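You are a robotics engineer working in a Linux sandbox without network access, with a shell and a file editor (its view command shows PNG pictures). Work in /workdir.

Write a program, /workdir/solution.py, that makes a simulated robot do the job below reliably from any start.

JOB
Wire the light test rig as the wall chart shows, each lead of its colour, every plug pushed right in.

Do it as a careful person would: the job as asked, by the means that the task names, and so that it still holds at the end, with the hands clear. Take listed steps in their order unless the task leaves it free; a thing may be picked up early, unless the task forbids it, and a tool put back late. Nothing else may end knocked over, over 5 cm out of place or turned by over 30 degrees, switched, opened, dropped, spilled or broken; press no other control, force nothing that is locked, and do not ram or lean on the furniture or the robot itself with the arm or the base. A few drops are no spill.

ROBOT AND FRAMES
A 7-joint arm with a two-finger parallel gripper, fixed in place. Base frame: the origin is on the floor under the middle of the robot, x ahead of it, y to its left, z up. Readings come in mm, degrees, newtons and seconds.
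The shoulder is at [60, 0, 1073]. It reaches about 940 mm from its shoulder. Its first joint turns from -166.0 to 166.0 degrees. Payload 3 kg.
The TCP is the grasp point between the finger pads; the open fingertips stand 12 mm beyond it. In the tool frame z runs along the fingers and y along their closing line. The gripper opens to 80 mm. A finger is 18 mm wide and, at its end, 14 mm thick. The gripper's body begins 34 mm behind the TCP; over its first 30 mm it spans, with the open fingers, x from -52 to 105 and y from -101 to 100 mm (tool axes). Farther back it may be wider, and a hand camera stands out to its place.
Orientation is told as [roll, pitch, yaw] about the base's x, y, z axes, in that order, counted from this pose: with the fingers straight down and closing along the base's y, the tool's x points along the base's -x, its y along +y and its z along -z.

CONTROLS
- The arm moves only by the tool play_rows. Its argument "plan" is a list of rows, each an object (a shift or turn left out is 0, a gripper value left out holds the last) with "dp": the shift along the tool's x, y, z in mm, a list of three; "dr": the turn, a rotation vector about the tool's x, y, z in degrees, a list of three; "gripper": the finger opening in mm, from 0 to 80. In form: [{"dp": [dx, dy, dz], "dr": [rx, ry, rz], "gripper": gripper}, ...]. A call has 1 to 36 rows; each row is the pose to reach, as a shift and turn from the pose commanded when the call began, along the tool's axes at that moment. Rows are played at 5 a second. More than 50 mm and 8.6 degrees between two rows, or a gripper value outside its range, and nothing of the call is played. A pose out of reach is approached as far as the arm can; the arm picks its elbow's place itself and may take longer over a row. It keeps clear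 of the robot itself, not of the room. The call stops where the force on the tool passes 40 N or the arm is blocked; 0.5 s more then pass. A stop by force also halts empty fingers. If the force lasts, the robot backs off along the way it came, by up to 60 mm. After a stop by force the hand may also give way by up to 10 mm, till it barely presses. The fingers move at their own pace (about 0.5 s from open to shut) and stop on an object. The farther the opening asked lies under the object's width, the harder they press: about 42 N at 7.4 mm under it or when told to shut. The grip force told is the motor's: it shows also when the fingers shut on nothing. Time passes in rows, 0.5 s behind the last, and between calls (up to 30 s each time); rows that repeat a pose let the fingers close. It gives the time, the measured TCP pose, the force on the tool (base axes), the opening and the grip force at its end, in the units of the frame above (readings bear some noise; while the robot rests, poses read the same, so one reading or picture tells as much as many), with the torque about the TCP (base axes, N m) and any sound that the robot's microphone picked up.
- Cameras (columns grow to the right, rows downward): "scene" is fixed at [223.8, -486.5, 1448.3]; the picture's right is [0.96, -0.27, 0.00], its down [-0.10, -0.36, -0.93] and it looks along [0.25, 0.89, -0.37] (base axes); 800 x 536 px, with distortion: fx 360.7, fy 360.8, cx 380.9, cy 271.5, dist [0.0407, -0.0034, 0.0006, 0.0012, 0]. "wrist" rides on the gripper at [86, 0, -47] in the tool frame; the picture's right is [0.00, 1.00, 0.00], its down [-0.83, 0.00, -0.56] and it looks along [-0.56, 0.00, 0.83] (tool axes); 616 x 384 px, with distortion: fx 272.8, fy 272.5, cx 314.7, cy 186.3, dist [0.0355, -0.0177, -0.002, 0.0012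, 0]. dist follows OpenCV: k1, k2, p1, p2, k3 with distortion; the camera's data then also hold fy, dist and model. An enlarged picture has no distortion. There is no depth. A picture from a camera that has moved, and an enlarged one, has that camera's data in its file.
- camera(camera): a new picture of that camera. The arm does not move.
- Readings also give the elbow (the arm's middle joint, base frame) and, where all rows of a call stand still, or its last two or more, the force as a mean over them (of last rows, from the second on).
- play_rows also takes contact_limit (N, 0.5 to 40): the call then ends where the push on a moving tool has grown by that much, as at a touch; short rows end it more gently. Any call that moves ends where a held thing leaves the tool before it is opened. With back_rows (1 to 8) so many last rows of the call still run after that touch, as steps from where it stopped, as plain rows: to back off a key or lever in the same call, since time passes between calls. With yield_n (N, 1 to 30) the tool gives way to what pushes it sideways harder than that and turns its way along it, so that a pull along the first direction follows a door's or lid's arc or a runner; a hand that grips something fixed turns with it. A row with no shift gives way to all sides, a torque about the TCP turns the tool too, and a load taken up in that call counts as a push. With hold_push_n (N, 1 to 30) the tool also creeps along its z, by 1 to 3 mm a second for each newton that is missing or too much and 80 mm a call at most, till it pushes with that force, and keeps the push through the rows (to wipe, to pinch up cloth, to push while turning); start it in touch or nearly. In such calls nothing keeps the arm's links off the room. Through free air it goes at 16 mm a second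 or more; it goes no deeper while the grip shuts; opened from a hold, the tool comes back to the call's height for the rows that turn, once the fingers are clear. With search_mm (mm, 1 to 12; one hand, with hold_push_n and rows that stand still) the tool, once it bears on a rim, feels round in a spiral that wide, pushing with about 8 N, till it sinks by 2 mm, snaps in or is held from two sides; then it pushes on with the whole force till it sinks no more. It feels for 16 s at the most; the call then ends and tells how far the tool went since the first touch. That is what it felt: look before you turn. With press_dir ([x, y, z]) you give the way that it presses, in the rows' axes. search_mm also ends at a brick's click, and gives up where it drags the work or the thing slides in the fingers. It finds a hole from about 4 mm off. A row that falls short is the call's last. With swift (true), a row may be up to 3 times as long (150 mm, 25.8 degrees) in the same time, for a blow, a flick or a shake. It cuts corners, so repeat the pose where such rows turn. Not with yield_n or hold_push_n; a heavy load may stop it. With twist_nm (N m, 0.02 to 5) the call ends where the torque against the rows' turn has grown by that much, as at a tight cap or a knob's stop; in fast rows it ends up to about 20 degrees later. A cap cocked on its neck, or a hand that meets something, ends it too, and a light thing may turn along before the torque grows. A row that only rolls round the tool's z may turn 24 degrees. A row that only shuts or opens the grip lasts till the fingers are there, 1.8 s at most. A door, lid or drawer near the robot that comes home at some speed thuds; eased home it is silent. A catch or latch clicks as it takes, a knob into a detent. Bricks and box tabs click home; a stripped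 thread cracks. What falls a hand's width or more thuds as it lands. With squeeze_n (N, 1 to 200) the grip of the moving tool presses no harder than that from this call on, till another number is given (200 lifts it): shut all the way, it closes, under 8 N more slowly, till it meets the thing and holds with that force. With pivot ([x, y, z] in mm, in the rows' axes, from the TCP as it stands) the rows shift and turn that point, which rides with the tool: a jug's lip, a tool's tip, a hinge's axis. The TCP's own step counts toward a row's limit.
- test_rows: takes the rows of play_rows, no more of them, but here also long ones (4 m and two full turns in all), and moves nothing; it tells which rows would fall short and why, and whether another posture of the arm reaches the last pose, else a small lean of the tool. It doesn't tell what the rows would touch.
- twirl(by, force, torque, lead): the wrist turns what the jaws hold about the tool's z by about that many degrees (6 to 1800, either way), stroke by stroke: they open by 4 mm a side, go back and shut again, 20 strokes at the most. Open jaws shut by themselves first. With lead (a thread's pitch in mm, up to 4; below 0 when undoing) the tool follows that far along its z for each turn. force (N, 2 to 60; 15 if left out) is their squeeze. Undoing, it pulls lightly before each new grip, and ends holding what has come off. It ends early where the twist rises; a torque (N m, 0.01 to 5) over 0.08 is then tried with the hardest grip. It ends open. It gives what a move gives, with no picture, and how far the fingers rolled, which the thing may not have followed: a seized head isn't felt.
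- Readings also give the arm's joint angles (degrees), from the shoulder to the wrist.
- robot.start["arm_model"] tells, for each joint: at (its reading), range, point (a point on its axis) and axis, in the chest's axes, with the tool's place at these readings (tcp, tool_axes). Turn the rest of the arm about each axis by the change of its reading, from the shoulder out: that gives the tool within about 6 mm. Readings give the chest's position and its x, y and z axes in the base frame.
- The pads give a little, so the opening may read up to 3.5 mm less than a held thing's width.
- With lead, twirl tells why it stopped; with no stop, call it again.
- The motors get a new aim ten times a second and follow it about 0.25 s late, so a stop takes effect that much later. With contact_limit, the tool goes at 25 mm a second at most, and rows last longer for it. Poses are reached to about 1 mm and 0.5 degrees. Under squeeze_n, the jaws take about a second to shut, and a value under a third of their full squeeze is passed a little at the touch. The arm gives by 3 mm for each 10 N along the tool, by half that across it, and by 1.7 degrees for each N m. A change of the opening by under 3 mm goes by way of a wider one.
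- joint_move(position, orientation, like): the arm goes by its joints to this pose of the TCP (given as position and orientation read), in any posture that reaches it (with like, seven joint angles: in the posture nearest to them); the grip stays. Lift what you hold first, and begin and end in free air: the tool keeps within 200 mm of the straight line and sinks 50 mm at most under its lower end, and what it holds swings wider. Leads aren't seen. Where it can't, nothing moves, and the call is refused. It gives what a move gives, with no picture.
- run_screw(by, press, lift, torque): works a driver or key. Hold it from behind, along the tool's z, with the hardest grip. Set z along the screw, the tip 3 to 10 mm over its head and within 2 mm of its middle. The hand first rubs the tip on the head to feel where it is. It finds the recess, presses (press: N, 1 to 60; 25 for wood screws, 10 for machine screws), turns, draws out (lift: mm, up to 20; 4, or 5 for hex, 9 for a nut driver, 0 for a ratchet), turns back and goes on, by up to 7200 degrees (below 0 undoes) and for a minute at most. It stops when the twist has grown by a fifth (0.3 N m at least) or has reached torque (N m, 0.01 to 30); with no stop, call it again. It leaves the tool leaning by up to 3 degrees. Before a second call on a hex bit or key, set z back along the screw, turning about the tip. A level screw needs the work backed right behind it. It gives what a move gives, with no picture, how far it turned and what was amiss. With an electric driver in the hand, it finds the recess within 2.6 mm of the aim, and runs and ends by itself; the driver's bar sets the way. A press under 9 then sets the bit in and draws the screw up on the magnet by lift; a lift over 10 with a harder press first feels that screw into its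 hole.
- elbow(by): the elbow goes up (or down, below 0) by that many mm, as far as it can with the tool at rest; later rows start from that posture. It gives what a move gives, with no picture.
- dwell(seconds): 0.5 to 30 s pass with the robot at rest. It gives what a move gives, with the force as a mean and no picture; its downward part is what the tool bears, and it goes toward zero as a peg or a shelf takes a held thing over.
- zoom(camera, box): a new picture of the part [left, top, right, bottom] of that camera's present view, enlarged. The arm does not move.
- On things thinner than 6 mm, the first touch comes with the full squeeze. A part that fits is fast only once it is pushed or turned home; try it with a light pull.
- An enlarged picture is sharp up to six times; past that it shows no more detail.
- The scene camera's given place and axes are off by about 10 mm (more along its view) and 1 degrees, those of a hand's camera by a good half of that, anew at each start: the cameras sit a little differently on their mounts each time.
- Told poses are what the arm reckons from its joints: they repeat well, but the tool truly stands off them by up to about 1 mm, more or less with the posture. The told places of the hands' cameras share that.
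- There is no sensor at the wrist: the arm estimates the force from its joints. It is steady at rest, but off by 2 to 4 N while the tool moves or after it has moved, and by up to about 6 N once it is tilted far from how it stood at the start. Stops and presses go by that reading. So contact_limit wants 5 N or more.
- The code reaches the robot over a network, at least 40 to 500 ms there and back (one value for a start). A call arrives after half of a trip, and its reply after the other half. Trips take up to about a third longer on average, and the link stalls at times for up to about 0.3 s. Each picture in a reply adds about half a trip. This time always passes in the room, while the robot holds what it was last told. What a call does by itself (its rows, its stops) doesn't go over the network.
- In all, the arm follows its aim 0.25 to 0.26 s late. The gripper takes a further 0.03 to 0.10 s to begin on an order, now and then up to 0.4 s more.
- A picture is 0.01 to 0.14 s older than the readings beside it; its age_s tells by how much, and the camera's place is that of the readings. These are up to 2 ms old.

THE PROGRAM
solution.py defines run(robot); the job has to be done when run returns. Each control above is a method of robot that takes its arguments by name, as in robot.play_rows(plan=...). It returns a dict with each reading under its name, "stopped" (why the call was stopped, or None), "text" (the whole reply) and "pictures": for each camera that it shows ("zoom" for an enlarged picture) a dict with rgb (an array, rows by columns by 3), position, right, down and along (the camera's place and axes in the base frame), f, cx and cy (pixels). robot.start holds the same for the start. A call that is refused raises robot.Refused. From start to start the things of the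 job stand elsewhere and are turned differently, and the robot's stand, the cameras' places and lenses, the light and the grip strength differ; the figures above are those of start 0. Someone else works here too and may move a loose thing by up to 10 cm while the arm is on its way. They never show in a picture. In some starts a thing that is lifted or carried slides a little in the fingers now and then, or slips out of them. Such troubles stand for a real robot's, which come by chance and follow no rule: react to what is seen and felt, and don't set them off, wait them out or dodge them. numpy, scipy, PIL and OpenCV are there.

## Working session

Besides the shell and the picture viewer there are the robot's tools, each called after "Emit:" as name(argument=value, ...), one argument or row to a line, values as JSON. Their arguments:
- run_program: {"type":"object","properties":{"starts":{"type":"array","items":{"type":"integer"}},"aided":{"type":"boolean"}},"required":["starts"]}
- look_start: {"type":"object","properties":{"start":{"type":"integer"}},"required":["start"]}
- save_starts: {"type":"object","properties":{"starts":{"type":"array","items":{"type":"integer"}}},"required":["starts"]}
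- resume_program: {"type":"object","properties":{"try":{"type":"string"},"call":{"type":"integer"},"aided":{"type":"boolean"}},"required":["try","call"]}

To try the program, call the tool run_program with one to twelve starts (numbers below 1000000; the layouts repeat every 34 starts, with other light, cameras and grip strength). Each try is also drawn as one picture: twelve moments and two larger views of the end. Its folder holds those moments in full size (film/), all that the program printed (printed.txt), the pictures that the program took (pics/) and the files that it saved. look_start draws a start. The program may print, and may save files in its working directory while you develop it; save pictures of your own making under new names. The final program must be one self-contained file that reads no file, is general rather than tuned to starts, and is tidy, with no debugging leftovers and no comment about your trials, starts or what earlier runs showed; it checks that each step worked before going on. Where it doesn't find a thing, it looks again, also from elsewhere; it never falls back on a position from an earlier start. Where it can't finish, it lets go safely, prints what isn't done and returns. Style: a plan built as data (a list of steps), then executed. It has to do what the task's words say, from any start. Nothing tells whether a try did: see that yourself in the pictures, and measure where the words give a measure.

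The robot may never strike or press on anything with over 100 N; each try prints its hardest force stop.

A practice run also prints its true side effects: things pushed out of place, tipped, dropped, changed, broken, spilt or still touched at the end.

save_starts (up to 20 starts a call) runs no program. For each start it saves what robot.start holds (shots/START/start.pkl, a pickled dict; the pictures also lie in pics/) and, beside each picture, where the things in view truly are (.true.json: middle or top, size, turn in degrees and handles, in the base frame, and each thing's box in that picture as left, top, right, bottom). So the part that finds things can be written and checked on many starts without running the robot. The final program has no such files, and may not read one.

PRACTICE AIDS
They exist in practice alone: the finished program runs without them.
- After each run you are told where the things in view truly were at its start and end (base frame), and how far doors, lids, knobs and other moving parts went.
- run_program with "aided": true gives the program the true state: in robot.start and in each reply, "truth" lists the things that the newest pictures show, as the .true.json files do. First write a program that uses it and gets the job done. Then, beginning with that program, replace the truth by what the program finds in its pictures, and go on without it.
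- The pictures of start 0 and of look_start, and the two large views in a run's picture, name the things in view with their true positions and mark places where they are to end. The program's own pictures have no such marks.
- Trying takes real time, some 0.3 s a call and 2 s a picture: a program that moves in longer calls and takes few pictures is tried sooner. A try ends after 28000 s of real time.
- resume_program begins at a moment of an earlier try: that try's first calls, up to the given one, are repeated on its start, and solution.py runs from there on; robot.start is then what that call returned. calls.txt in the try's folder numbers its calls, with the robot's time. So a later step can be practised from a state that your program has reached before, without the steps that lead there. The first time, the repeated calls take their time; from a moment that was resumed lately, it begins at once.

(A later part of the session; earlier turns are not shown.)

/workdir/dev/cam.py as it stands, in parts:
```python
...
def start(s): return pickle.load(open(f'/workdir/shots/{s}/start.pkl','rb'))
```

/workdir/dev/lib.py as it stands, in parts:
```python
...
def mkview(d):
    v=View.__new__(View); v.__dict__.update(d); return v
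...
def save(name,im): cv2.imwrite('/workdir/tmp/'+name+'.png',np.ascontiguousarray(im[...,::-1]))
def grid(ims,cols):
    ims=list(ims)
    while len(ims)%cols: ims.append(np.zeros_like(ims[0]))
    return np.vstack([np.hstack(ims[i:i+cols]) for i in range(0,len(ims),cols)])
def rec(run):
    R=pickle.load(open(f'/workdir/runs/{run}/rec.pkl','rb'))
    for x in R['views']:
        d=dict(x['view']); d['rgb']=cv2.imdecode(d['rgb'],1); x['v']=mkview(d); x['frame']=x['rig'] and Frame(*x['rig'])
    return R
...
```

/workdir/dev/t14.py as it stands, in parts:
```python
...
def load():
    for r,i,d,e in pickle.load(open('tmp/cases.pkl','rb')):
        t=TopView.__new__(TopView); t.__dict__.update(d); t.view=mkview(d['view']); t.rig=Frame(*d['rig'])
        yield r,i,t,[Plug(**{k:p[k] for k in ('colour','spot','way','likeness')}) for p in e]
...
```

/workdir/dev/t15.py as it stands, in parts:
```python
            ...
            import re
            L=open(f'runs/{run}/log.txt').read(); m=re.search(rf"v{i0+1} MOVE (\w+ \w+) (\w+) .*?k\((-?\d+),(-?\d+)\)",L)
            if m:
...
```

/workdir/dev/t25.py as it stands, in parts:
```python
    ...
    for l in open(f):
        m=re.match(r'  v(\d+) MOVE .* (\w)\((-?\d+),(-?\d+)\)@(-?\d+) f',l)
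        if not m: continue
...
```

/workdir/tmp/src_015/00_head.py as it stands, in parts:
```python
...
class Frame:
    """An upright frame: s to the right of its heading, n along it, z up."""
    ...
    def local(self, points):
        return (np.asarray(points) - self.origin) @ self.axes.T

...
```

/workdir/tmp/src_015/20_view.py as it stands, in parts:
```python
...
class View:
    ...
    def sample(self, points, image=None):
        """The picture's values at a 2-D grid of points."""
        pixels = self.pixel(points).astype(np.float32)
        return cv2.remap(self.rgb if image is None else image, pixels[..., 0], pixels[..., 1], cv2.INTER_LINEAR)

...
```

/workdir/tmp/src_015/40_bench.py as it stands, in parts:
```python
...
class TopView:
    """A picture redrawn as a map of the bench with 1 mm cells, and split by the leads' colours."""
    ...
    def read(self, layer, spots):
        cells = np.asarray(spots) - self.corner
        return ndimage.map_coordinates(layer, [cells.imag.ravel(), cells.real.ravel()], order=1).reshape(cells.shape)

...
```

Emit:
resume_program(
  try="017_start105",
  call=120,
)

```text
start 105: the program ran to its end; ended at 221 s after 0 calls; force stops 1, the hardest at 40 N; side effects: rg lead black1 is still touched; picture: runs/019_start105/film.png
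truly, at the start (base frame, mm): black test lead middle [168.0, 581.0, 743.0]; black barrel plug middle [82.0, 531.0, 747.0], turned 135.0 degrees; black barrel plug middle [119.0, 495.0, 747.0], turned 135.0 degrees; black test lead middle [380.0, 523.0, 743.0]; black barrel plug middle [295.0, 494.0, 747.0], turned 129.0 degrees; black barrel plug middle [328.0, 454.0, 747.0], turned 129.0 degrees; green test lead middle [464.0, 275.0, 743.0]; green barrel plug middle [358.0, 216.0, 747.0], turned 132.0 degrees; green barrel plug middle [393.0, 177.0, 747.0], turned 132.0 degrees; blue test lead middle [696.0, 130.0, 743.0]; blue barrel plug middle [584.0, 89.0, 747.0], turned 120.0 degrees; blue barrel plug middle [610.0, 44.0, 747.0], turned 120.0 degrees; red test lead middle [480.0, 375.0, 744.0]; red barrel plug middle [367.0, 333.0, 747.0], turned 122.0 degrees; red barrel plug middle [395.0, 290.0, 747.0], turned 122.0 degrees
truly, at the end (base frame, mm): black test lead middle [168.0, 581.0, 743.0]; black barrel plug middle [82.0, 531.0, 747.0], turned 135.0 degrees; black barrel plug middle [119.0, 495.0, 747.0], turned 135.0 degrees; black test lead middle [286.0, 507.0, 781.0]; black barrel plug middle [375.0, 564.0, 781.0], turned -45.0 degrees; black barrel plug middle [327.0, 481.0, 752.0], turned -4.0 degrees; green test lead middle [464.0, 275.0, 743.0]; green barrel plug middle [358.0, 216.0, 747.0], turned 132.0 degrees; green barrel plug middle [393.0, 177.0, 747.0], turned 132.0 degrees; blue test lead middle [696.0, 130.0, 743.0]; blue barrel plug middle [584.0, 89.0, 747.0], turned 120.0 degrees; blue barrel plug middle [610.0, 44.0, 747.0], turned 120.0 degrees; red test lead middle [480.0, 375.0, 744.0]; red barrel plug middle [367.0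, 333.0, 747.0], turned 122.0 degrees; red barrel plug middle [395.0, 290.0, 747.0], turned 122.0 degrees
truly, parts that move: door lever turns from 0 (shut) to 40 (open) degrees: -0 at the start, -0 to -0 on the way, -0 at the end
clock: 221.3
position: [232.8, 510.7, 771.8]
orientation: [0.2, 0.2, 141.0]
ft_force: [0.7, -0.2, -1.1]
mean force: [0.7, -0.05, -1.14]
wrist_torque: [0.06, 0.21, 0.03]
gripper_width: 3.1
grip_force: 23.9
joint angles: [52.8, 31.9, 16.2, 126.7, -21.4, 24.1, -54.5]
elbow: [183.1, 201.0, 1298.8]
joints allow a turn about the tool's z of: [230.0, -180.0]
chest position: [-0.0, -0.1, 1073.0]
chest axes: [[1.0, 0.0, 0.0], [0.0, 1.0, 0.0], [0.0, 0.0, 1.0]]
stops so far: 1, the hardest at 40 N
```

Emit:
resume_program(
  try="017_start105",
  call=84,
)

```text
start 105: the program ran to its end; ended at 156 s after 0 calls; force stops 1, the hardest at 40 N; side effects: rg lead black1 is still touched; picture: runs/020_start105/film.png
truly, at the start (base frame, mm): black test lead middle [168.0, 581.0, 743.0]; black barrel plug middle [82.0, 531.0, 747.0], turned 135.0 degrees; black barrel plug middle [119.0, 495.0, 747.0], turned 135.0 degrees; black test lead middle [380.0, 523.0, 743.0]; black barrel plug middle [295.0, 494.0, 747.0], turned 129.0 degrees; black barrel plug middle [328.0, 454.0, 747.0], turned 129.0 degrees; green test lead middle [464.0, 275.0, 743.0]; green barrel plug middle [358.0, 216.0, 747.0], turned 132.0 degrees; green barrel plug middle [393.0, 177.0, 747.0], turned 132.0 degrees; blue test lead middle [696.0, 130.0, 743.0]; blue barrel plug middle [584.0, 89.0, 747.0], turned 120.0 degrees; blue barrel plug middle [610.0, 44.0, 747.0], turned 120.0 degrees; red test lead middle [480.0, 375.0, 744.0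]; red barrel plug middle [367.0, 333.0, 747.0], turned 122.0 degrees; red barrel plug middle [395.0, 290.0, 747.0], turned 122.0 degrees
truly, at the end (base frame, mm): black test lead middle [168.0, 581.0, 743.0]; black barrel plug middle [82.0, 531.0, 747.0], turned 135.0 degrees; black barrel plug middle [119.0, 495.0, 747.0], turned 135.0 degrees; black test lead middle [298.0, 512.0, 756.0]; black barrel plug middle [375.0, 564.0, 781.0], turned -47.0 degrees; black barrel plug middle [339.0, 485.0, 747.0], turned -114.0 degrees; green test lead middle [464.0, 275.0, 743.0]; green barrel plug middle [358.0, 216.0, 747.0], turned 132.0 degrees; green barrel plug middle [393.0, 177.0, 747.0], turned 132.0 degrees; blue test lead middle [696.0, 130.0, 743.0]; blue barrel plug middle [584.0, 89.0, 747.0], turned 120.0 degrees; blue barrel plug middle [610.0, 44.0, 747.0], turned 120.0 degrees; red test lead middle [480.0, 375.0, 744.0]; red barrel plug middle [367.0, 333.0, 747.0], turned 122.0 degrees; red barrel plug middle [395.0, 290.0, 747.0], turned 122.0 degrees
truly, parts that move: door lever turns from 0 (shut) to 40 (open) degrees: -0 at the start, -0 to -0 on the way, -0 at the end
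clock: 156.1
position: [331.4, 489.5, 768.3]
orientation: [0.8, -16.0, -13.1]
ft_force: [-0.4, 0.7, -1.5]
mean force: [-0.33, 0.88, -1.53]
wrist_torque: [-0.07, 0.12, 0.02]
gripper_width: 23.8
grip_force: 0.0
joint angles: [71.4, 33.2, -9.5, 124.4, -29.8, 20.8, 104.3]
elbow: [150.1, 224.0, 1292.8]
joints allow a turn about the tool's z of: [80.0, -330.0]
chest position: [-0.0, -0.1, 1073.0]
chest axes: [[1.0, 0.0, 0.0], [0.0, 1.0, 0.0], [0.0, 0.0, 1.0]]
stops so far: 1, the hardest at 40 N
```

```bash
cd /workdir && cat dev/lib.py | head -60; ls dev/t2[2-7].py | xargs grep -l "dip" ; cat dev/t26.py | head -50
```

```text
import glob, pickle, json, sys, os
import numpy as np
np.set_printoptions(suppress=True,linewidth=200,precision=2)
for _f in sorted(glob.glob('/workdir/src/*.py')): exec(compile(open(_f).read(),_f,'exec'))
def mkview(d):
    v=View.__new__(View); v.__dict__.update(d); return v
def data(run):
    D=pickle.load(open(glob.glob(f'/workdir/runs/{run}/**/data.pkl',recursive=True)[0],'rb')); return D
def save(name,im): cv2.imwrite('/workdir/tmp/'+name+'.png',np.ascontiguousarray(im[...,::-1]))
def grid(ims,cols):
    ims=list(ims)
    while len(ims)%cols: ims.append(np.zeros_like(ims[0]))
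    return np.vstack([np.hstack(ims[i:i+cols]) for i in range(0,len(ims),cols)])
def rec(run):
    R=pickle.load(open(f'/workdir/runs/{run}/rec.pkl','rb'))
    for x in R['views']:
        d=dict(x['view']); d['rgb']=cv2.imdecode(d['rgb'],1); x['v']=mkview(d); x['frame']=x['rig'] and Frame(*x['rig'])
    return R
def ortho(x,s0=-430,s1=400,n0=-340,n1=40,z=7,k=1.0,label=None):
    S,N=np.meshgrid(np.arange(s0,s1,1/k),np.arange(n1,n0,-1/k))
    im=x['v'].sample(x['frame'].world(S,N,z)).copy()
    if label is not None: cv2.putText(im,str(label),(4,im.shape[0]-6),0,.6,(255,255,0),1)
    return im
def mosaic(R,i,s0=-430,s1=400,n0=-340,n1=40,k=1.0):
    xs=R['views'][i-2:i+1]; ims=[ortho(x,s0,s1,n0,n1,k=k) for x in xs]
    near=np.argmin([abs(np.arange(s0,s1,1/k)-x['frame'].local(x['v'].place)[0]) for x in xs],0)
    im=np.choose(near[None,:,None],ims).astype(np.uint8).copy(); cv2.putText(im,f"v{i}",(4,im.shape[0]-6),0,.6,(255,255,0),1); return im
def surveys(R):
    I=[i for i,x in enumerate(R['views']) if x['stack'][-1:]==['look_over_bench']]; return I[2::3]
dev/t25.py
dev/t26.py
exec(open('/workdir/dev/lib.py').read())
def shown(self,spots,z):
    height=self.rig.local(self.view.place)[2]
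    return self.nadir+(spots-self.nadir)*(height-PLUG_RADIUS)/(height-z)
def dip(a,b,plug,rear=-40):
    shape=np.add.outer(np.arange(rear,14,1.5),1j*np.arange(-11,11.1,.5)).ravel()
    spots=plug.spot+plug.way*shape; best=[]
    L=[np.maximum(t.paint[plug.colour],t.paint['black']*(plug.colour=='black')) for t in (a,b)]
    for d in range(-10,40,2):
        z=7+(14-shape.real)*np.tan(np.radians(d))
        A=a.read(L[0],shown(a,spots,z))
        for off in np.arange(-2.5,2.6,.5):
            B=b.read(L[1],shown(b,spots+1j*plug.way*off,z))
            best.append((((A-B)**2).mean()+1e-3*off**2,d,off))
    return min(best)
D=pickle.load(open('tmp/dip.pkl','rb')); E=[]
for r in D:
    rig=Frame(*r['rig']); a,b=(TopView(mkview(r[k]),rig) for k in 'ab'); p=a.fit(r['colour'],r['spot'])
    if b.read(cv2.erode(b.seen,disc(15)),np.array([p.spot,p.tail])).min()<1: continue
    res=[dip(a,b,p,rear) for rear in (-16,-30,-44)]; true=abs(90-r['tilt'])
    E.append((r['colour']=='black',true,*[x[1] for x in res],res[2][2]))
    if true>3 or abs(res[2][1]-true)>4 or abs(res[1][1]-true)>4: print(r['run'],r['i'],r['colour'],'true',r['tilt'],round(r['z'],1),'base',round(r['base']),[(round(float(c),3),d,float(o)) for c,d,o in res])
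E=np.array(E,float)
for k in (0,1):
    m=(E[:,0]==k)&(E[:,1]<3); print(k,m.sum(),E[m,2:].mean(0),E[m,2:].std(0))
```

```bash
cd /workdir && cat > solution.py <<'E'
def run(robot):
    print(robot.start["text"][:900])
E
```

```text
(no output)
```

Emit:
resume_program(
  try="017_start105",
  call=83,
)

```text
start 105: the program ran to its end; ended at 153 s after 0 calls; force stops 1, the hardest at 40 N; side effects: rg plug1b is still touched; rg lead black1 is still touched; picture: runs/021_start105/film.png
truly, at the start (base frame, mm): black test lead middle [168.0, 581.0, 743.0]; black barrel plug middle [82.0, 531.0, 747.0], turned 135.0 degrees; black barrel plug middle [119.0, 495.0, 747.0], turned 135.0 degrees; black test lead middle [380.0, 523.0, 743.0]; black barrel plug middle [295.0, 494.0, 747.0], turned 129.0 degrees; black barrel plug middle [328.0, 454.0, 747.0], turned 129.0 degrees; green test lead middle [464.0, 275.0, 743.0]; green barrel plug middle [358.0, 216.0, 747.0], turned 132.0 degrees; green barrel plug middle [393.0, 177.0, 747.0], turned 132.0 degrees; blue test lead middle [696.0, 130.0, 743.0]; blue barrel plug middle [584.0, 89.0, 747.0], turned 120.0 degrees; blue barrel plug middle [610.0, 44.0, 747.0], turned 120.0 degrees; red test lead middle [480.0, 375.0, 744.0]; red barrel plug middle [367.0, 333.0, 747.0], turned 122.0 degrees; red barrel plug middle [395.0, 290.0, 747.0], turned 122.0 degrees
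truly, at the end (base frame, mm): black test lead middle [168.0, 581.0, 743.0]; black barrel plug middle [82.0, 531.0, 747.0], turned 135.0 degrees; black barrel plug middle [119.0, 495.0, 747.0], turned 135.0 degrees; black test lead middle [298.0, 517.0, 763.0]; black barrel plug middle [377.0, 563.0, 778.0], turned -44.0 degrees; black barrel plug middle [338.0, 486.0, 747.0], turned -106.0 degrees; green test lead middle [464.0, 275.0, 743.0]; green barrel plug middle [358.0, 216.0, 747.0], turned 132.0 degrees; green barrel plug middle [393.0, 177.0, 747.0], turned 132.0 degrees; blue test lead middle [696.0, 130.0, 743.0]; blue barrel plug middle [584.0, 89.0, 747.0], turned 120.0 degrees; blue barrel plug middle [610.0, 44.0, 747.0], turned 120.0 degrees; red test lead middle [480.0, 375.0, 744.0]; red barrel plug middle [367.0, 333.0, 747.0], turned 122.0 degrees; red barrel plug middle [395.0, 290.0, 747.0], turned 122.0 degrees
truly, parts that move: door lever turns from 0 (shut) to 40 (open) degrees: -0 at the start, -0 to -0 on the way, -0 at the end
clock: 153.1
position: [331.1, 488.5, 767.4]
orientation: [0.8, -16.0, -13.1]
ft_force: [2.8, 5.3, 14.6]
mean force: [2.17, 4.77, 11.75]
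wrist_torque: [0.07, 0.02, 0.05]
gripper_width: 3.1
grip_force: 23.9
joint angles: [71.4, 33.2, -9.6, 124.5, -29.9, 20.6, 104.4]
elbow: [150.1, 224.0, 1292.8]
joints allow a turn about the tool's z of: [80.0, -330.0]
chest position: [-0.1, -0.2, 1073.0]
chest axes: [[1.0, 0.0, 0.0001], [0.0, 1.0, 0.0001], [-0.0001, -0.0001, 1.0]]
stops so far: 1, the hardest at 40 N
```

Emit:
resume_program(
  try="017_start105",
  call=82,
)

```text
start 105: the program ran to its end; ended at 151 s after 0 calls; force stops 1, the hardest at 40 N; side effects: rg lead black1 is still touched; picture: runs/022_start105/film.png
truly, at the start (base frame, mm): black test lead middle [168.0, 581.0, 743.0]; black barrel plug middle [82.0, 531.0, 747.0], turned 135.0 degrees; black barrel plug middle [119.0, 495.0, 747.0], turned 135.0 degrees; black test lead middle [380.0, 523.0, 743.0]; black barrel plug middle [295.0, 494.0, 747.0], turned 129.0 degrees; black barrel plug middle [328.0, 454.0, 747.0], turned 129.0 degrees; green test lead middle [464.0, 275.0, 743.0]; green barrel plug middle [358.0, 216.0, 747.0], turned 132.0 degrees; green barrel plug middle [393.0, 177.0, 747.0], turned 132.0 degrees; blue test lead middle [696.0, 130.0, 743.0]; blue barrel plug middle [584.0, 89.0, 747.0], turned 120.0 degrees; blue barrel plug middle [610.0, 44.0, 747.0], turned 120.0 degrees; red test lead middle [480.0, 375.0, 744.0]; red barrel plug middle [367.0, 333.0, 747.0], turned 122.0 degrees; red barrel plug middle [395.0, 290.0, 747.0], turned 122.0 degrees
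truly, at the end (base frame, mm): black test lead middle [168.0, 581.0, 743.0]; black barrel plug middle [82.0, 531.0, 747.0], turned 135.0 degrees; black barrel plug middle [119.0, 495.0, 747.0], turned 135.0 degrees; black test lead middle [298.0, 515.0, 755.0]; black barrel plug middle [376.0, 564.0, 780.0], turned -46.0 degrees; black barrel plug middle [335.0, 480.0, 747.0], turned -122.0 degrees; green test lead middle [464.0, 275.0, 743.0]; green barrel plug middle [358.0, 216.0, 747.0], turned 132.0 degrees; green barrel plug middle [393.0, 177.0, 747.0], turned 132.0 degrees; blue test lead middle [696.0, 130.0, 743.0]; blue barrel plug middle [584.0, 89.0, 747.0], turned 120.0 degrees; blue barrel plug middle [610.0, 44.0, 747.0], turned 120.0 degrees; red test lead middle [480.0, 375.0, 744.0]; red barrel plug middle [367.0, 333.0, 747.0], turned 122.0 degrees; red barrel plug middle [395.0, 290.0, 747.0], turned 122.0 degrees
truly, parts that move: door lever turns from 0 (shut) to 40 (open) degrees: -0 at the start, -0 to -0 on the way, -0 at the end
clock: 151.4
position: [330.4, 485.3, 760.3]
orientation: [0.0, -15.9, -12.9]
ft_force: [1.1, 2.3, 2.2]
mean force: [1.29, 2.24, 2.4]
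wrist_torque: [0.03, 0.13, 0.19]
gripper_width: 29.9
grip_force: 1.1
joint angles: [71.3, 34.0, -9.5, 124.4, -29.9, 20.8, 104.5]
elbow: [151.1, 227.0, 1288.8]
joints allow a turn about the tool's z of: [80.0, -330.0]
chest position: [-0.0, -0.1, 1073.0]
chest axes: [[1.0, 0.0, 0.0], [0.0, 1.0, 0.0], [0.0, 0.0, 1.0]]
stops so far: 1, the hardest at 40 N
```

```bash
cd /workdir && python - <<'E'
import cv2,numpy as np
d='/workdir/runs/017_start105/pics/'
a=[cv2.resize(cv2.imread(d+f+'_wrist.png')[0:190,230:480],None,fx=3,fy=3,interpolation=cv2.INTER_CUBIC) for f in ('099','121')]
b=[cv2.resize(cv2.imread(d+f+'_wrist.png')[0:190,366:616],None,fx=3,fy=3,interpolation=cv2.INTER_CUBIC) for f in ('102','123')]
cv2.imwrite('/workdir/tmp/a.png',np.vstack([np.hstack([a[0],b[0]]),np.hstack([a[1],b[1]])]))
E
```

```text
(no output)
```

View /workdir/tmp/a.png

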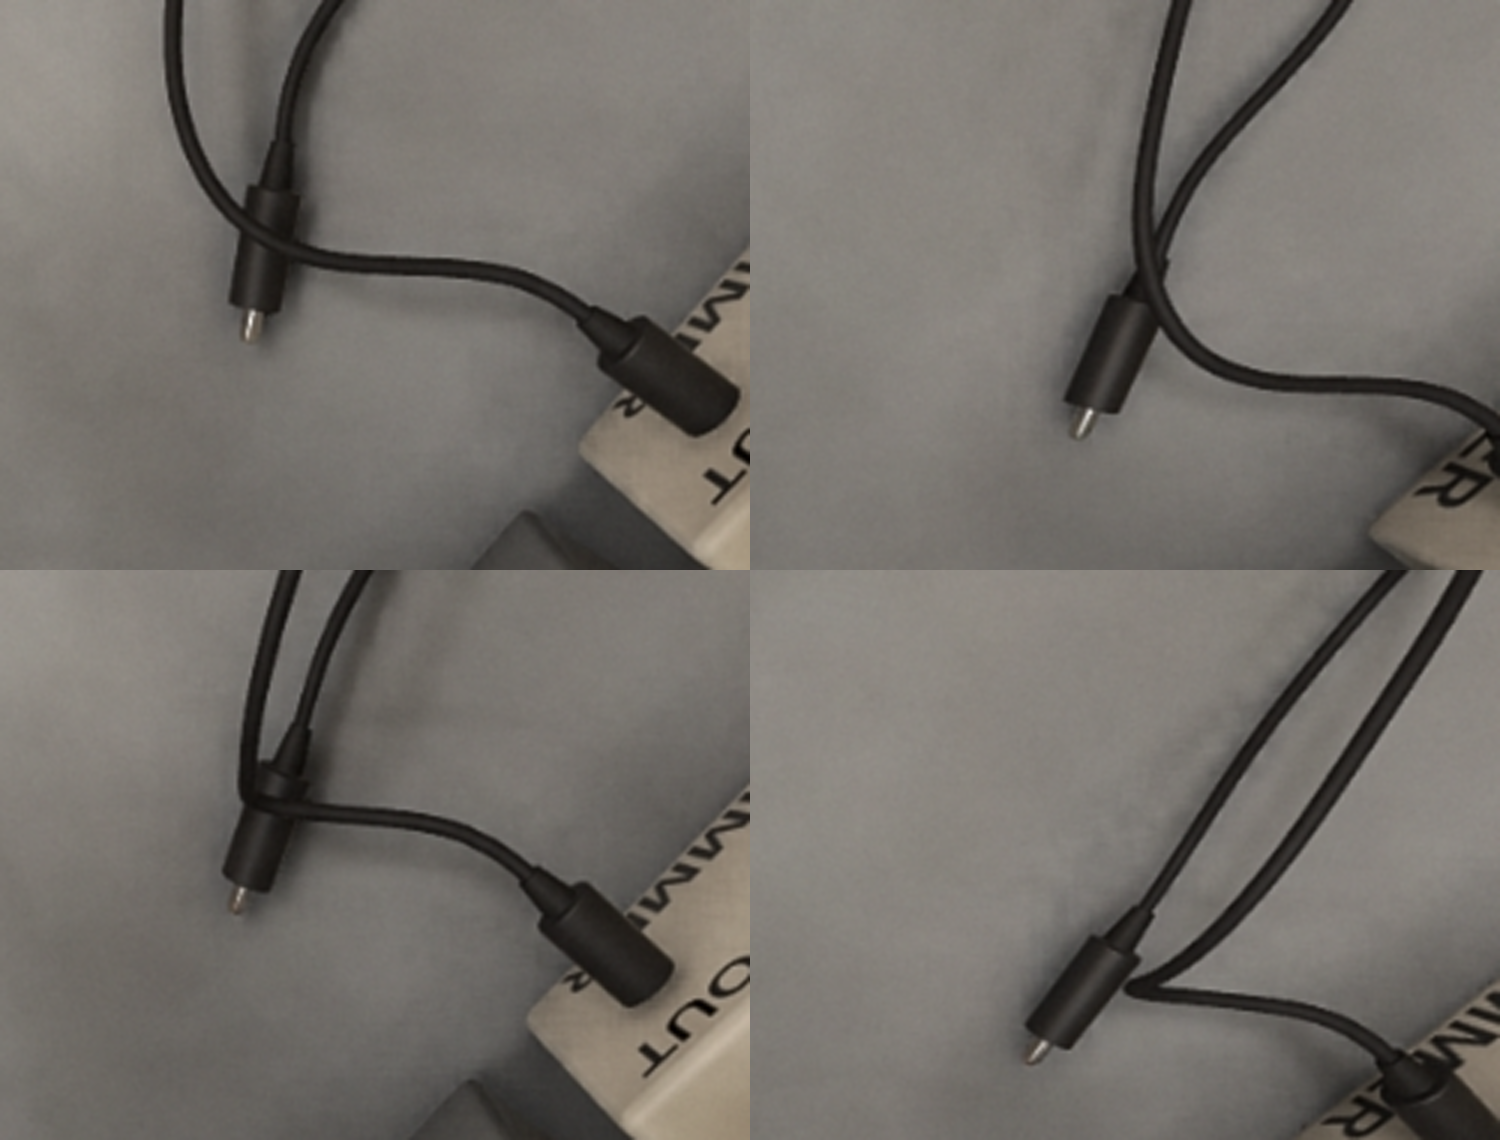

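Emit:
resume_program(
  try="017_start105",
  call=65,
)

```text
start 105: the program ran to its end; ended at 122 s after 0 calls; force stops 1, the hardest at 40 N; side effects: rg plug1a is still touched; picture: runs/023_start105/film.png
truly, at the start (base frame, mm): black test lead middle [168.0, 581.0, 743.0]; black barrel plug middle [82.0, 531.0, 747.0], turned 135.0 degrees; black barrel plug middle [119.0, 495.0, 747.0], turned 135.0 degrees; black test lead middle [380.0, 523.0, 743.0]; black barrel plug middle [295.0, 494.0, 747.0], turned 129.0 degrees; black barrel plug middle [328.0, 454.0, 747.0], turned 129.0 degrees; green test lead middle [464.0, 275.0, 743.0]; green barrel plug middle [358.0, 216.0, 747.0], turned 132.0 degrees; green barrel plug middle [393.0, 177.0, 747.0], turned 132.0 degrees; blue test lead middle [696.0, 130.0, 743.0]; blue barrel plug middle [584.0, 89.0, 747.0], turned 120.0 degrees; blue barrel plug middle [610.0, 44.0, 747.0], turned 120.0 degrees; red test lead middle [480.0, 375.0, 744.0]; red barrel plug middle [367.0, 333.0, 747.0], turned 122.0 degrees; red barrel plug middle [395.0, 290.0, 747.0], turned 122.0 degrees
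truly, at the end (base frame, mm): black test lead middle [168.0, 581.0, 743.0]; black barrel plug middle [82.0, 531.0, 747.0], turned 135.0 degrees; black barrel plug middle [119.0, 495.0, 747.0], turned 135.0 degrees; black test lead middle [285.0, 495.0, 761.0]; black barrel plug middle [370.0, 559.0, 782.0], turned -45.0 degrees; black barrel plug middle [330.0, 480.0, 747.0], turned -106.0 degrees; green test lead middle [464.0, 275.0, 743.0]; green barrel plug middle [358.0, 216.0, 747.0], turned 132.0 degrees; green barrel plug middle [393.0, 177.0, 747.0], turned 132.0 degrees; blue test lead middle [696.0, 130.0, 743.0]; blue barrel plug middle [584.0, 89.0, 747.0], turned 120.0 degrees; blue barrel plug middle [610.0, 44.0, 747.0], turned 120.0 degrees; red test lead middle [480.0, 375.0, 744.0]; red barrel plug middle [367.0, 333.0, 747.0], turned 122.0 degrees; red barrel plug middle [395.0, 290.0, 747.0], turned 122.0 degrees
truly, parts that move: door lever turns from 0 (shut) to 40 (open) degrees: -0 at the start, -0 to -0 on the way, -0 at the end
clock: 121.6
position: [366.2, 555.0, 790.7]
orientation: [-0.2, -16.0, 45.0]
ft_force: [-0.5, 0.1, -0.4]
wrist_torque: [0.16, 0.12, 0.02]
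gripper_width: 12.9
grip_force: 23.9
joint angles: [64.0, 36.6, -3.6, 117.6, -13.0, 10.9, 28.9]
elbow: [176.1, 226.0, 1278.0]
joints allow a turn about the tool's z of: [140.0, -270.0]
chest position: [-0.0, -0.1, 1073.0]
chest axes: [[1.0, 0.0, 0.0], [0.0, 1.0, 0.0], [0.0, 0.0, 1.0]]
stops so far: 1, the hardest at 40 N
stopped in row 7: the force on the tool changed by as much as was asked; the commanded pose now lies on the row's line, as far along as the tool got
```

```bash
cd /workdir && grep -h "force" runs/01[4-8]_start*/log.txt | grep -v TEXT | cut -c1-260 | head; grep -c . runs/018_start105/log.txt; grep -n -E "#(6[0-9]|7[01]) " runs/018_start105/log.txt | cut -c1-240
```

```text
   #24 t45  play18 {'contact_limit': 6} at -100.7,-131.7,13.8 w20.0 f[ 1. -1.  2.] q[ 51  38  10 118 -15  25  28] stopped in row 11: the force on the tool changed by as much as was asked; the commanded pose now lies on the row's line, as far along as the tool 
   #45 t93 insert/push_in play13 {'contact_limit': 6} at -132.4,-24.4,49.4 w12.8 f[-1.  1.  1.] q[ 84  47 -21 103  25  20   3] stopped in row 8: the force on the tool changed by as much as was asked; the commanded pose now lies on the row's line, as far along 
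   #71 t161 insert/push_in play13 {'contact_limit': 6} at -204.1,-27.7,50.1 w13.0 f[-1.  0.  0.] q[ 92  51 -25  96  27  24   9] stopped in row 7: the force on the tool changed by as much as was asked; the commanded pose now lies on the row's line, as far along
   #95 t216 insert/push_in play13 {'contact_limit': 6} at -256.4,-25.0,49.9 w12.8 f[-1. -2.  1.] q[ 89  52 -20  90  15  26  21] stopped in row 9: the force on the tool changed by as much as was asked; the commanded pose now lies on the row's line, as far along
   #120 t273 insert/push_in play13 {'contact_limit': 6} at -340.4,-26.4,50.4 w13.0 f[ 1. -3.  2.] q[ 97  61 -25  76  20  34  26] stopped in row 8: the force on the tool changed by as much as was asked; the commanded pose now lies on the row's line, as far alon
   #163 t367 insert/push_in play13 {'contact_limit': 6} at 186.7,-25.0,49.3 w12.8 f[ 1. -0.  2.] q[ 17  43  17 108 -25  16   6] stopped in row 8: the force on the tool changed by as much as was asked; the commanded pose now lies on the row's line, as far along
   #206 t467 insert/push_in play13 {'contact_limit': 6} at -88.0,-24.2,53.8 w12.8 f[-1.  2.  0.] q[ 86  47 -27 105  38  20 -10] stopped in row 9: the force on the tool changed by as much as was asked; the commanded pose now lies on the row's line, as far along
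   #232 t532 insert/push_in play13 {'contact_limit': 6} at 91.9,-27.3,49.7 w12.8 f[ 0. -1. -0.] q[ 71  45 -26 108  50  20 -36] stopped in row 7: the force on the tool changed by as much as was asked; the commanded pose now lies on the row's line, as far along 
   #256 t587 insert/push_in play13 {'contact_limit': 6} at -0.2,-24.6,50.0 w12.8 f[ 0.  3. -1.] q[ 71  43 -18 109  32  16 -15] stopped in row 9: the force on the tool changed by as much as was asked; the commanded pose now lies on the row's line, as far along 
   #299 t688 insert/push_in play13 {'contact_limit': 6} at 281.8,-29.2,49.9 w12.8 f[0. 1. 1.] q[ 14  44  12 104  -8  17 -15] stopped in row 6: the force on the tool changed by as much as was asked; the commanded pose now lies on the row's line, as far along as
326
50:   #60 t111 pick play10 {'contact_limit': 7} at -263.6,-108.5,15.0 w25.8 f[ 0. -0.  0.] q[ 54  38  11 127 -18   1  -6]  
51:   #61 t112 pick play4  at -263.6,-108.5,15.0 w12.9 f[ 0. -1.  0.] q[ 54  38  11 127 -18   1  -6]  
52:   #62 t114 pick play7  at -264.1,-108.8,46.2 w12.9 f[ 0. -1. -2.] q[ 52  33  14 129 -17   5  -6]  
53:   #63 t118 insert/push_in/carry play14  at -203.5,-83.0,115.2 w12.9 f[-1.  0. -2.] q[ 64  22  -2 131 -16  13  31]  
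54:   #64 t120 insert/push_in play8  at -203.7,-40.9,49.7 w12.9 f[ 0. -0. -1.] q[ 65  35  -4 120 -14   9  30]  
56:   #66 t123 insert/push_in play13 {'contact_limit': 6} at -204.6,-24.5,49.8 w12.9 f[-1.  2. -2.] q[ 63  37  -3 117 -14  11  29] stopped in row 9: the force on the tool changed by as much as was asked; the commanded pose now lies on the r
57:   #67 t133 insert/push_in play10 {'hold_push_n': 20, 'search_mm': 5} at -205.8,-17.6,51.9 w12.9 f[ 0. -9. -1.] q[ 63  38  -2 114 -12  16  30] stopped in row 10: it sank and bears again, or is held from two sides; the commanded pose is n
59:   #68 t134 insert/let_go play4  at -205.8,-17.6,51.8 w24.1 f[ 0. -1. -1.] q[ 63  38  -2 114 -12  16  30]  
60:   #69 t136 insert/let_go/rise play3  at -205.1,-29.6,69.6 w24.1 f[-0. -1. -2.] q[ 62  34  -2 118 -12  16  30]  
61:   #70 t137 insert/let_go/rise play4  at -205.2,-29.5,69.6 w54.1 f[-1. -1. -1.] q[ 62  34  -2 118 -12  16  30]  
62:   #71 t139 insert/let_go/rise play5  at -206.6,-48.3,165.1 w54.1 f[ 1. -0. -2.] q[ 62  20   0 123 -11  25  29]  
```

Emit:
resume_program(
  try="017_start105",
  call=34,
)

```text
start 105: the program ran to its end; ended at 60 s after 0 calls; force stops 1, the hardest at 40 N; side effects: none; picture: runs/024_start105/film.png
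truly, at the start (base frame, mm): black test lead middle [168.0, 581.0, 743.0]; black barrel plug middle [82.0, 531.0, 747.0], turned 135.0 degrees; black barrel plug middle [119.0, 495.0, 747.0], turned 135.0 degrees; black test lead middle [380.0, 523.0, 743.0]; black barrel plug middle [295.0, 494.0, 747.0], turned 129.0 degrees; black barrel plug middle [328.0, 454.0, 747.0], turned 129.0 degrees; green test lead middle [464.0, 275.0, 743.0]; green barrel plug middle [358.0, 216.0, 747.0], turned 132.0 degrees; green barrel plug middle [393.0, 177.0, 747.0], turned 132.0 degrees; blue test lead middle [696.0, 130.0, 743.0]; blue barrel plug middle [584.0, 89.0, 747.0], turned 120.0 degrees; blue barrel plug middle [610.0, 44.0, 747.0], turned 120.0 degrees; red test lead middle [480.0, 375.0, 744.0]; red barrel plug middle [367.0, 333.0, 747.0], turned 122.0 degrees; red barrel plug middle [395.0, 290.0, 747.0], turned 122.0 degrees
truly, at the end (base frame, mm): black test lead middle [168.0, 581.0, 743.0]; black barrel plug middle [82.0, 531.0, 747.0], turned 135.0 degrees; black barrel plug middle [119.0, 495.0, 747.0], turned 135.0 degrees; black test lead middle [380.0, 523.0, 743.0]; black barrel plug middle [295.0, 494.0, 747.0], turned 129.0 degrees; black barrel plug middle [328.0, 454.0, 747.0], turned 129.0 degrees; green test lead middle [464.0, 275.0, 743.0]; green barrel plug middle [358.0, 216.0, 747.0], turned 132.0 degrees; green barrel plug middle [393.0, 177.0, 747.0], turned 132.0 degrees; blue test lead middle [696.0, 130.0, 743.0]; blue barrel plug middle [584.0, 89.0, 747.0], turned 120.0 degrees; blue barrel plug middle [610.0, 44.0, 747.0], turned 120.0 degrees; red test lead middle [480.0, 375.0, 744.0]; red barrel plug middle [367.0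, 333.0, 747.0], turned 122.0 degrees; red barrel plug middle [395.0, 290.0, 747.0], turned 122.0 degrees
clock: 59.7
position: [277.3, 435.1, 920.2]
orientation: [0.0, 9.5, -154.4]
ft_force: [1.3, -0.4, -0.2]
wrist_torque: [0.07, 0.2, 0.15]
gripper_width: 79.9
grip_force: 0.0
joint angles: [57.6, 1.5, 6.2, 144.5, -13.3, 27.2, -130.2]
elbow: [101.1, 81.0, 1387.0]
joints allow a turn about the tool's z of: [250.0, -70.0]
chest position: [-0.0, -0.2, 1073.0]
chest axes: [[1.0, 0.0, 0.0], [0.0, 1.0, 0.0001], [0.0, -0.0001, 1.0]]
stops so far: 1, the hardest at 40 N
```

```bash
cd /workdir && grep -E "#([1-9]|[1-5][0-9]) " runs/018_start105/log.txt | cut -c1-150
```

```text
   #1 t3  play13  at 186.7,-140.8,303.3 w79.9 f[-0.  0. -1.] q[ 61  -4 -36 128  -1  50 -13]  
   #2 t5  join0 {'position': [544.0, 224.2, 1043.3], 'orientation': [0.1, -5.7, 38.6], 'like': [24.86440962857465, 0.0, 0.0, 128.3, 0.0, 49.5, -13.745
   #4 t8  play6  at 119.4,-78.2,184.0 w79.9 f[ 2.  1. -1.] q[ 36  13  -6 128   8  29 -20]  
   #6 t10  play9  at -131.1,-78.2,183.8 w79.9 f[ 0. -0. -0.] q[ 55  12   1 130  -5  29  14]  
   #8 t13  play8  at -232.1,-99.8,180.6 w79.9 f[ 1.  1. -2.] q[ 69  15  -2 124 -10  38  70]  
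   #10 t16  play7  at -50.3,-92.4,165.2 w79.9 f[-0.  1. -1.] q[ 52  16  -6 122  10  49  34]  
   #12 t20  play14  at 119.3,-91.4,166.8 w79.9 f[-0. -0. -1.] q[ 35  18  -4 119  -8  49 -48]  
   #14 t22  play8  at -118.2,-80.1,180.7 w79.9 f[ 1.  1. -1.] q[ 44  13   9 129   4  32 -35]  
   #16 t25  play9  at -40.9,-94.6,342.9 w79.9 f[-0. -0. -1.] q[ 37 -13  10 146   4  11  -1]  
   #18 t29 look_over_bench play11  at -260.4,-110.7,304.7 w79.9 f[ 1.  1. -1.] q[45 20 25 95  1 87 24]  
   #20 t31 look_over_bench play8  at -20.7,-110.4,305.5 w79.9 f[ 0.  2. -2.] q[ 30  12  16 105  -3  86   2]  
   #22 t34 look_over_bench play9  at 219.4,-110.2,304.4 w79.9 f[ 1.  1. -1.] q[ 17  20   6  93 -10  88 -19]  
   #24 t39  play15  at -49.7,-272.2,21.1 w20.4 f[ 0.  1. -1.] q[ 38  19   5 158 -24   3  21]  
   #25 t41  play17 {'contact_limit': 6} at -49.6,-272.8,14.0 w20.4 f[ 1.  0. -1.] q[ 40  20   3 158 -24   2  22] stopped in row 10: the force on the t
   #26 t43  play5  at -51.5,-273.4,111.7 w20.4 f[ 1.  0. -2.] q[ 23  -2  27 163   3  19   1]  
   #27 t46 look_over_bench play11  at -259.6,-110.5,304.1 w79.9 f[ 1.  0. -1.] q[37 22 34 95 -3 87 27]  
   #28 t48 look_over_bench join0 {'position': [268.8, 535.5, 1044.7], 'orientation': [-0.3, 22.2, 44.9], 'like': [68.70201637544446, 0.0, 0.0, 94.8, 0
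   #30 t50 look_over_bench play8  at -20.3,-110.8,305.3 w79.9 f[-0.  1. -1.] q[ 51  11  -7 105   1  86  -2]  
   #32 t53 look_over_bench play8  at 219.4,-109.3,305.4 w79.9 f[ 0.  0. -1.] q[ 38  21 -18  93  -3  87 -24]  
   #34 t60 look_closer play23  at -183.0,-175.4,178.6 w79.9 f[ 1.  1. -1.] q[  58    2    6  144  -13   27 -130]  
   #35 t61 look_closer play4  at -217.0,-181.3,167.4 w79.9 f[ 1.  0. -1.] q[  58    4    9  143  -10   26 -143]  
   #37 t64 pick play9  at -211.3,-122.3,36.7 w22.8 f[ 0. -0.  0.] q[  59   30    5  126   -6   23 -150]  
   #38 t67 pick play11 {'contact_limit': 7} at -211.3,-122.3,12.9 w22.8 f[ 0.  0. -0.] q[  61   34    3  125   -6   21 -151]  
   #39 t69 pick play4  at -211.4,-122.2,12.8 w12.9 f[ 0. -0. -0.] q[  61   34    3  125   -6   21 -151]  
   #40 t71 pick play7  at -211.1,-122.4,45.0 w12.9 f[-0. -0. -2.] q[  60   29    4  127   -5   25 -151]  
   #41 t76 lay_down/carry play24  at -268.5,-103.2,115.1 w12.9 f[ 1. -1. -1.] q[ 81  25 -12 120   9  36 -27]  
   #42 t78 lay_down play6  at -267.5,-103.0,30.3 w12.9 f[-1.  0. -0.] q[ 80  36 -10 118  13  27 -30]  
   #43 t80 lay_down play8 {'contact_limit': 7} at -268.0,-102.8,13.8 w12.9 f[ 0. -0.  0.] q[ 80  38 -10 117  13  26 -30]  
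   #44 t82 lay_down/let_go play4  at -267.9,-102.8,13.8 w23.8 f[ 0. -0.  0.] q[ 80  38 -10 117  13  26 -30]  
   #45 t83 lay_down/let_go/rise play3  at -267.8,-103.0,31.1 w23.8 f[-0.  1. -1.] q[ 80  36 -10 118  13  28 -29]  
   #46 t85 lay_down/let_go/rise play4  at -267.8,-103.0,31.1 w54.1 f[ 0.  1. -2.] q[ 80  36 -10 118  13  28 -29]  
   #47 t87 lay_down/let_go/rise play6  at -267.3,-102.6,165.5 w54.1 f[ 0. -0. -0.] q[ 82  19 -13 120   6  42 -25]  
   #48 t90 look_over_bench play10  at -260.9,-109.6,305.2 w79.9 f[ 1. -0. -2.] q[ 82  20 -19  94  13  89  15]  
   #50 t93 look_over_bench play9  at -20.8,-111.1,305.2 w79.9 f[ 1.  1. -2.] q[ 72  13 -30 105   5  86  -5]  
   #52 t95 look_over_bench play9  at 219.8,-111.1,305.5 w79.9 f[-0.  0. -1.] q[ 54  24 -38  93   4  88 -30]  
   #53 t97 look_over_bench join0 {'position': [607.5, 196.2, 1046.1], 'orientation': [0.0, 22.3, 45.1], 'like': [19.724727259099094, 0.0, 0.0, 93.0, 0
   #55 t102 look_closer play16  at -305.2,-57.3,166.8 w79.9 f[ 0.  2. -2.] q[ 54  32  20  98 -15  60  -5]  
   #57 t104 look_closer/look_from_aside play6  at -407.3,-147.5,167.9 w79.9 f[ 1.  1. -1.] q[ 61  30  24 104 -14  58   6]  
   #59 t108 pick play12  at -264.2,-108.4,38.0 w25.8 f[-0.  0. -1.] q[ 51  34  14 128 -17   4  -7]  
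```

Emit:
resume_program(
  try="017_start105",
  call=24,
)

```text
start 105: the program ran to its end; ended at 39 s after 0 calls; force stops 0; side effects: none; picture: runs/025_start105/film.png
truly, at the start (base frame, mm): black test lead middle [168.0, 581.0, 743.0]; black barrel plug middle [82.0, 531.0, 747.0], turned 135.0 degrees; black barrel plug middle [119.0, 495.0, 747.0], turned 135.0 degrees; black test lead middle [380.0, 523.0, 743.0]; black barrel plug middle [295.0, 494.0, 747.0], turned 129.0 degrees; black barrel plug middle [328.0, 454.0, 747.0], turned 129.0 degrees; green test lead middle [464.0, 275.0, 743.0]; green barrel plug middle [358.0, 216.0, 747.0], turned 132.0 degrees; green barrel plug middle [393.0, 177.0, 747.0], turned 132.0 degrees; blue test lead middle [696.0, 130.0, 743.0]; blue barrel plug middle [584.0, 89.0, 747.0], turned 120.0 degrees; blue barrel plug middle [610.0, 44.0, 747.0], turned 120.0 degrees; red test lead middle [480.0, 375.0, 744.0]; red barrel plug middle [367.0, 333.0, 747.0], turned 122.0 degrees; red barrel plug middle [395.0, 290.0, 747.0], turned 122.0 degrees
truly, at the end (base frame, mm): black test lead middle [380.0, 523.0, 743.0]; green test lead middle [464.0, 275.0, 743.0]; green barrel plug middle [358.0, 216.0, 747.0], turned 132.0 degrees; green barrel plug middle [393.0, 177.0, 747.0], turned 132.0 degrees; blue test lead middle [696.0, 130.0, 743.0]; blue barrel plug middle [584.0, 89.0, 747.0], turned 120.0 degrees; blue barrel plug middle [610.0, 44.0, 747.0], turned 120.0 degrees; red test lead middle [480.0, 375.0, 744.0]; red barrel plug middle [367.0, 333.0, 747.0], turned 122.0 degrees; red barrel plug middle [395.0, 290.0, 747.0], turned 122.0 degrees
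clock: 38.6
position: [302.3, 275.0, 761.2]
orientation: [0.1, -0.3, 44.7]
ft_force: [0.2, 0.5, -0.8]
mean force: [0.31, 0.23, -0.61]
wrist_torque: [-0.01, 0.0, 0.2]
gripper_width: 20.4
grip_force: 0.0
joint angles: [38.8, 18.6, 4.3, 158.3, -22.8, 3.2, 20.8]
elbow: [195.1, 117.0, 1345.8]
joints allow a turn about the tool's z of: [160.0, -270.0]
chest position: [-0.0, -0.1, 1073.0]
chest axes: [[1.0, 0.0, 0.0], [0.0, 1.0, 0.0], [0.0, 0.0, 1.0]]
```

Emit:
resume_program(
  try="017_start105",
  call=25,
)

```text
start 105: the program ran to its end; ended at 41 s after 0 calls; force stops 1, the hardest at 40 N; side effects: none; picture: runs/026_start105/film.png
truly, at the start (base frame, mm): black test lead middle [168.0, 581.0, 743.0]; black barrel plug middle [82.0, 531.0, 747.0], turned 135.0 degrees; black barrel plug middle [119.0, 495.0, 747.0], turned 135.0 degrees; black test lead middle [380.0, 523.0, 743.0]; black barrel plug middle [295.0, 494.0, 747.0], turned 129.0 degrees; black barrel plug middle [328.0, 454.0, 747.0], turned 129.0 degrees; green test lead middle [464.0, 275.0, 743.0]; green barrel plug middle [358.0, 216.0, 747.0], turned 132.0 degrees; green barrel plug middle [393.0, 177.0, 747.0], turned 132.0 degrees; blue test lead middle [696.0, 130.0, 743.0]; blue barrel plug middle [584.0, 89.0, 747.0], turned 120.0 degrees; blue barrel plug middle [610.0, 44.0, 747.0], turned 120.0 degrees; red test lead middle [480.0, 375.0, 744.0]; red barrel plug middle [367.0, 333.0, 747.0], turned 122.0 degrees; red barrel plug middle [395.0, 290.0, 747.0], turned 122.0 degrees
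truly, at the end (base frame, mm): black test lead middle [380.0, 523.0, 743.0]; green test lead middle [464.0, 275.0, 743.0]; green barrel plug middle [358.0, 216.0, 747.0], turned 132.0 degrees; green barrel plug middle [393.0, 177.0, 747.0], turned 132.0 degrees; blue test lead middle [696.0, 130.0, 743.0]; blue barrel plug middle [584.0, 89.0, 747.0], turned 120.0 degrees; blue barrel plug middle [610.0, 44.0, 747.0], turned 120.0 degrees; red test lead middle [480.0, 375.0, 744.0]; red barrel plug middle [395.0, 290.0, 747.0], turned 122.0 degrees
clock: 41.2
position: [301.9, 273.7, 753.3]
orientation: [0.0, -0.2, 44.7]
ft_force: [0.7, -1.0, -1.9]
wrist_torque: [0.18, 0.23, 0.26]
gripper_width: 20.4
grip_force: 0.0
joint angles: [40.5, 20.3, 2.4, 157.8, -23.5, 2.0, 21.5]
elbow: [200.1, 124.0, 1341.0]
joints allow a turn about the tool's z of: [160.0, -270.0]
chest position: [-0.3, -0.4, 1073.0]
chest axes: [[1.0, 0.0, 0.0003], [0.0, 1.0, 0.0003], [-0.0003, -0.0003, 1.0]]
stops so far: 1, the hardest at 40 N
stopped in row 10: the force on the tool passed its limit at 40 N (the readings are from after the stop); the commanded pose is now the measured one
```

```bash
cd /workdir && python - <<'E'
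import pickle
st=pickle.load(open('shots/34/start.pkl','rb'))
print(st['arm_model']['range'])
E
grep -h -E "^   #[0-9]+ t[0-9]+  play[0-9]+ \{'contact_limit': 6" runs/01[2-8]_start*/log.txt | sed -E "s/.* at //; s/stopped in row ([0-9]+): the force on the tool (changed|passed).*/\1 \2/" | sort -t, -k2 -n | awk 'NR%2==0' | cut -c1-100
```

```text
[[-164.0, 164.0], [-99.0, 99.0], [-164.0, 164.0], [6.0, 174.0], [-164.0, 164.0], [-33.0, 179.0], [-209.0, 119.0]]
-179.3,-293.4,14.3 w19.7 f[ 1.  2. -1.] q[ 75  30   6 135 -11  16  46] 10 changed
0.8,-291.9,13.5 w20.3 f[ 1. -0.  2.] q[ 70  23  -5 150  15   7   6] 9 changed
-49.6,-272.8,14.0 w20.4 f[ 1.  0. -1.] q[ 40  20   3 158 -24   2  22] 10 changed
29.9,-272.6,13.1 w19.9 f[-0. -1. -0.] q[ 52  18  -4 166 -20  -4  23] 11 changed
-60.8,-263.5,13.3 w19.8 f[-2.  1. -0.] q[ 52  21   0 157   6   3   0] 11 changed
40.2,-262.9,14.8 w20.1 f[-0.  0.  1.] q[ 37  28   4 139  -8  13   4] 10 changed
30.0,-253.9,12.7 w20.0 f[-0.  0. -2.] q[ 41  22   5 154 -25   5  25] 12 changed
29.9,-253.2,12.5 w20.0 f[ 0. -0. -2.] q[ 40  22   5 154 -26   5  26] 11 changed
69.9,-252.5,12.6 w19.8 f[ 0. -0.  4.] q[ 44  22  -3 155  14   4 -17] 10 changed
-50.2,-252.3,13.7 w19.5 f[ 1. -1.  0.] q[ 45  21   1 155  -8   4   9] 10 changed
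0.1,-242.6,13.5 w20.1 f[-1. -1.  2.] q[ 56  26  -5 144  14  10  -8] 11 changed
39.9,-233.1,13.6 w20.3 f[0. 0. 3.] q[ 42  26   5 143 -11  12  12] 10 changed
9.9,-222.5,13.4 w19.9 f[-1. -0. -0.] q[ 60  27  -5 140  11  12   0] 10 changed
50.7,-213.1,13.7 w20.3 f[ 0.  0. -0.] q[ 47  24   0 148  -3   8   6] 10 changed
-20.4,-212.4,14.1 w20.3 f[ 2. -1.  0.] q[ 72  27  -2 141   2  12  23] 8 changed
129.8,-202.5,13.0 w20.2 f[-0.  2.  1.] q[ 35  30  -2 135   3  16 -15] 9 changed
20.1,-162.7,13.0 w19.7 f[ 2. -2.  3.] q[ 52  32  -6 129   9  19  -6] 10 changed
-10.9,-153.5,13.4 w20.4 f[-1.  0. -0.] q[ 36  39  11 117 -16  26  14] 11 changed
-0.2,-152.9,14.0 w20.2 f[ 1. -0.  1.] q[ 55  25  -5 146  10  10  -4] 9 changed
-10.8,-152.6,13.1 w20.4 f[-1. -1. -0.] q[ 36  39  11 116 -16  26  14] 11 changed
-10.0,-152.4,13.6 w20.4 f[0. 0. 1.] q[ 61  39 -12 116  17  26  -9] 10 changed
-100.4,-132.4,13.7 w20.0 f[ 0. -1.  1.] q[ 52  38   9 117 -13  26  26] 10 changed
-100.8,-131.5,13.7 w20.0 f[ 2. -1. -0.] q[ 54  38   7 118 -10  25  25] 11 changed
-99.6,-102.9,13.1 w19.5 f[ 0. -2.  2.] q[ 54  39   3 114  -4  27  15] 10 changed
```

```bash
cd /workdir && cat > dev/t34.py <<'E'
exec(open('/workdir/dev/lib.py').read())
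import re
out=[]
for run in sorted(os.listdir('runs')):
    if not re.match(r'01[3-8]_',run) or not os.path.exists(f'runs/{run}/rec.pkl'): continue
    R=pickle.load(open(f'runs/{run}/rec.pkl','rb')); L=open(f'runs/{run}/log.txt').read().split('\n')
    for i,l in enumerate(L):
        m=re.search(r'DIP (-?\d+) true \[\((\d+), ([\d.]+)',l)
        if not m: continue
        n=re.match(r'  v(\d+) MOVE .* (\w)\((-?\d+),(-?\d+)\)@(-?\d+)',L[i+1])
        if not n: continue
        k=int(n[1]); a,b=R['views'][k-1],R['views'][k]
        out.append(dict(run=run,k=k,a=a['view'],b=b['view'],rig=a['rig'],colour={'k':'black','r':'red','g':'green','b':'blue'}[n[2]],spot=complex(int(n[3]),int(n[4])),est=int(m[1]),true=90-int(m[2]),z=float(m[3])))
print(len(out))
C=[]
for r in out:
    rig=Frame(*r['rig']); tops=[]
    for key in 'ab':
        d=dict(r[key]); d['rgb']=cv2.imdecode(d['rgb'],1); tops.append(TopView(mkview(d),rig))
    p=tops[0].fit(r['colour'],r['spot'])
    shape=np.add.outer(np.arange(-50,26,0.5),1j*np.arange(-20,20.1,0.5))
    crops=[t.view.sample(rig.at(p.spot+p.way*shape,7)) for t in tops]
    C.append(dict({k:v for k,v in r.items() if k not in 'ab'},plug=p.__dict__,crops=crops,tops=[dict(nadir=t.nadir,h=rig.local(t.view.place)[2],paint={c:(t.paint[c]*255).astype(np.uint8) for c in t.paint} if 0 else (t.paint[r['colour']]*255).astype(np.uint8),other=(np.max([t.paint[c] for c in COLOURS if c!=r['colour']],0)*255).astype(np.uint8)) for t in tops]))
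pickle.dump(C,open('tmp/dip2.pkl','wb'))
bad=[c for c in C if abs(c['est']-c['true'])>4 or abs(c['true'])>8]
print([(c['run'],c['k'],c['est'],c['true']) for c in bad])
ims=[]
for c in bad:
    im=cv2.resize(np.hstack(c['crops']),None,fx=1.4,fy=1.4); cv2.putText(im,f"{c['est']}/{c['true']}",(3,15),0,.6,(255,255,0),2); ims.append(np.pad(im,((2,2),(4,4),(0,0))))
save('a',grid(ims,6))
E
python dev/t34.py
```

```text
392
[('013_start10', 15, -6, 0), ('013_start19', 92, 26, 29), ('014_start21', 15, -6, 0), ('014_start22', 25, -6, -10), ('014_start24', 25, -6, 0), ('014_start25', 73, 12, 12), ('014_start27', 15, -6, 0), ('014_start28', 191, 6, 9), ('014_start30', 27, -6, 0), ('014_start31', 27, -6, 0), ('015_start22', 53, 26, 30), ('015_start23', 27, -6, 0), ('015_start28', 27, -6, 0), ('015_start28', 55, 6, 10), ('015_start30', 27, -6, 0), ('018_start113', 33, 8, 9), ('018_start113', 71, 32, 0), ('018_start118', 21, 0, 5), ('018_start118', 73, 12, 12), ('018_start121', 77, 16, 16)]
```

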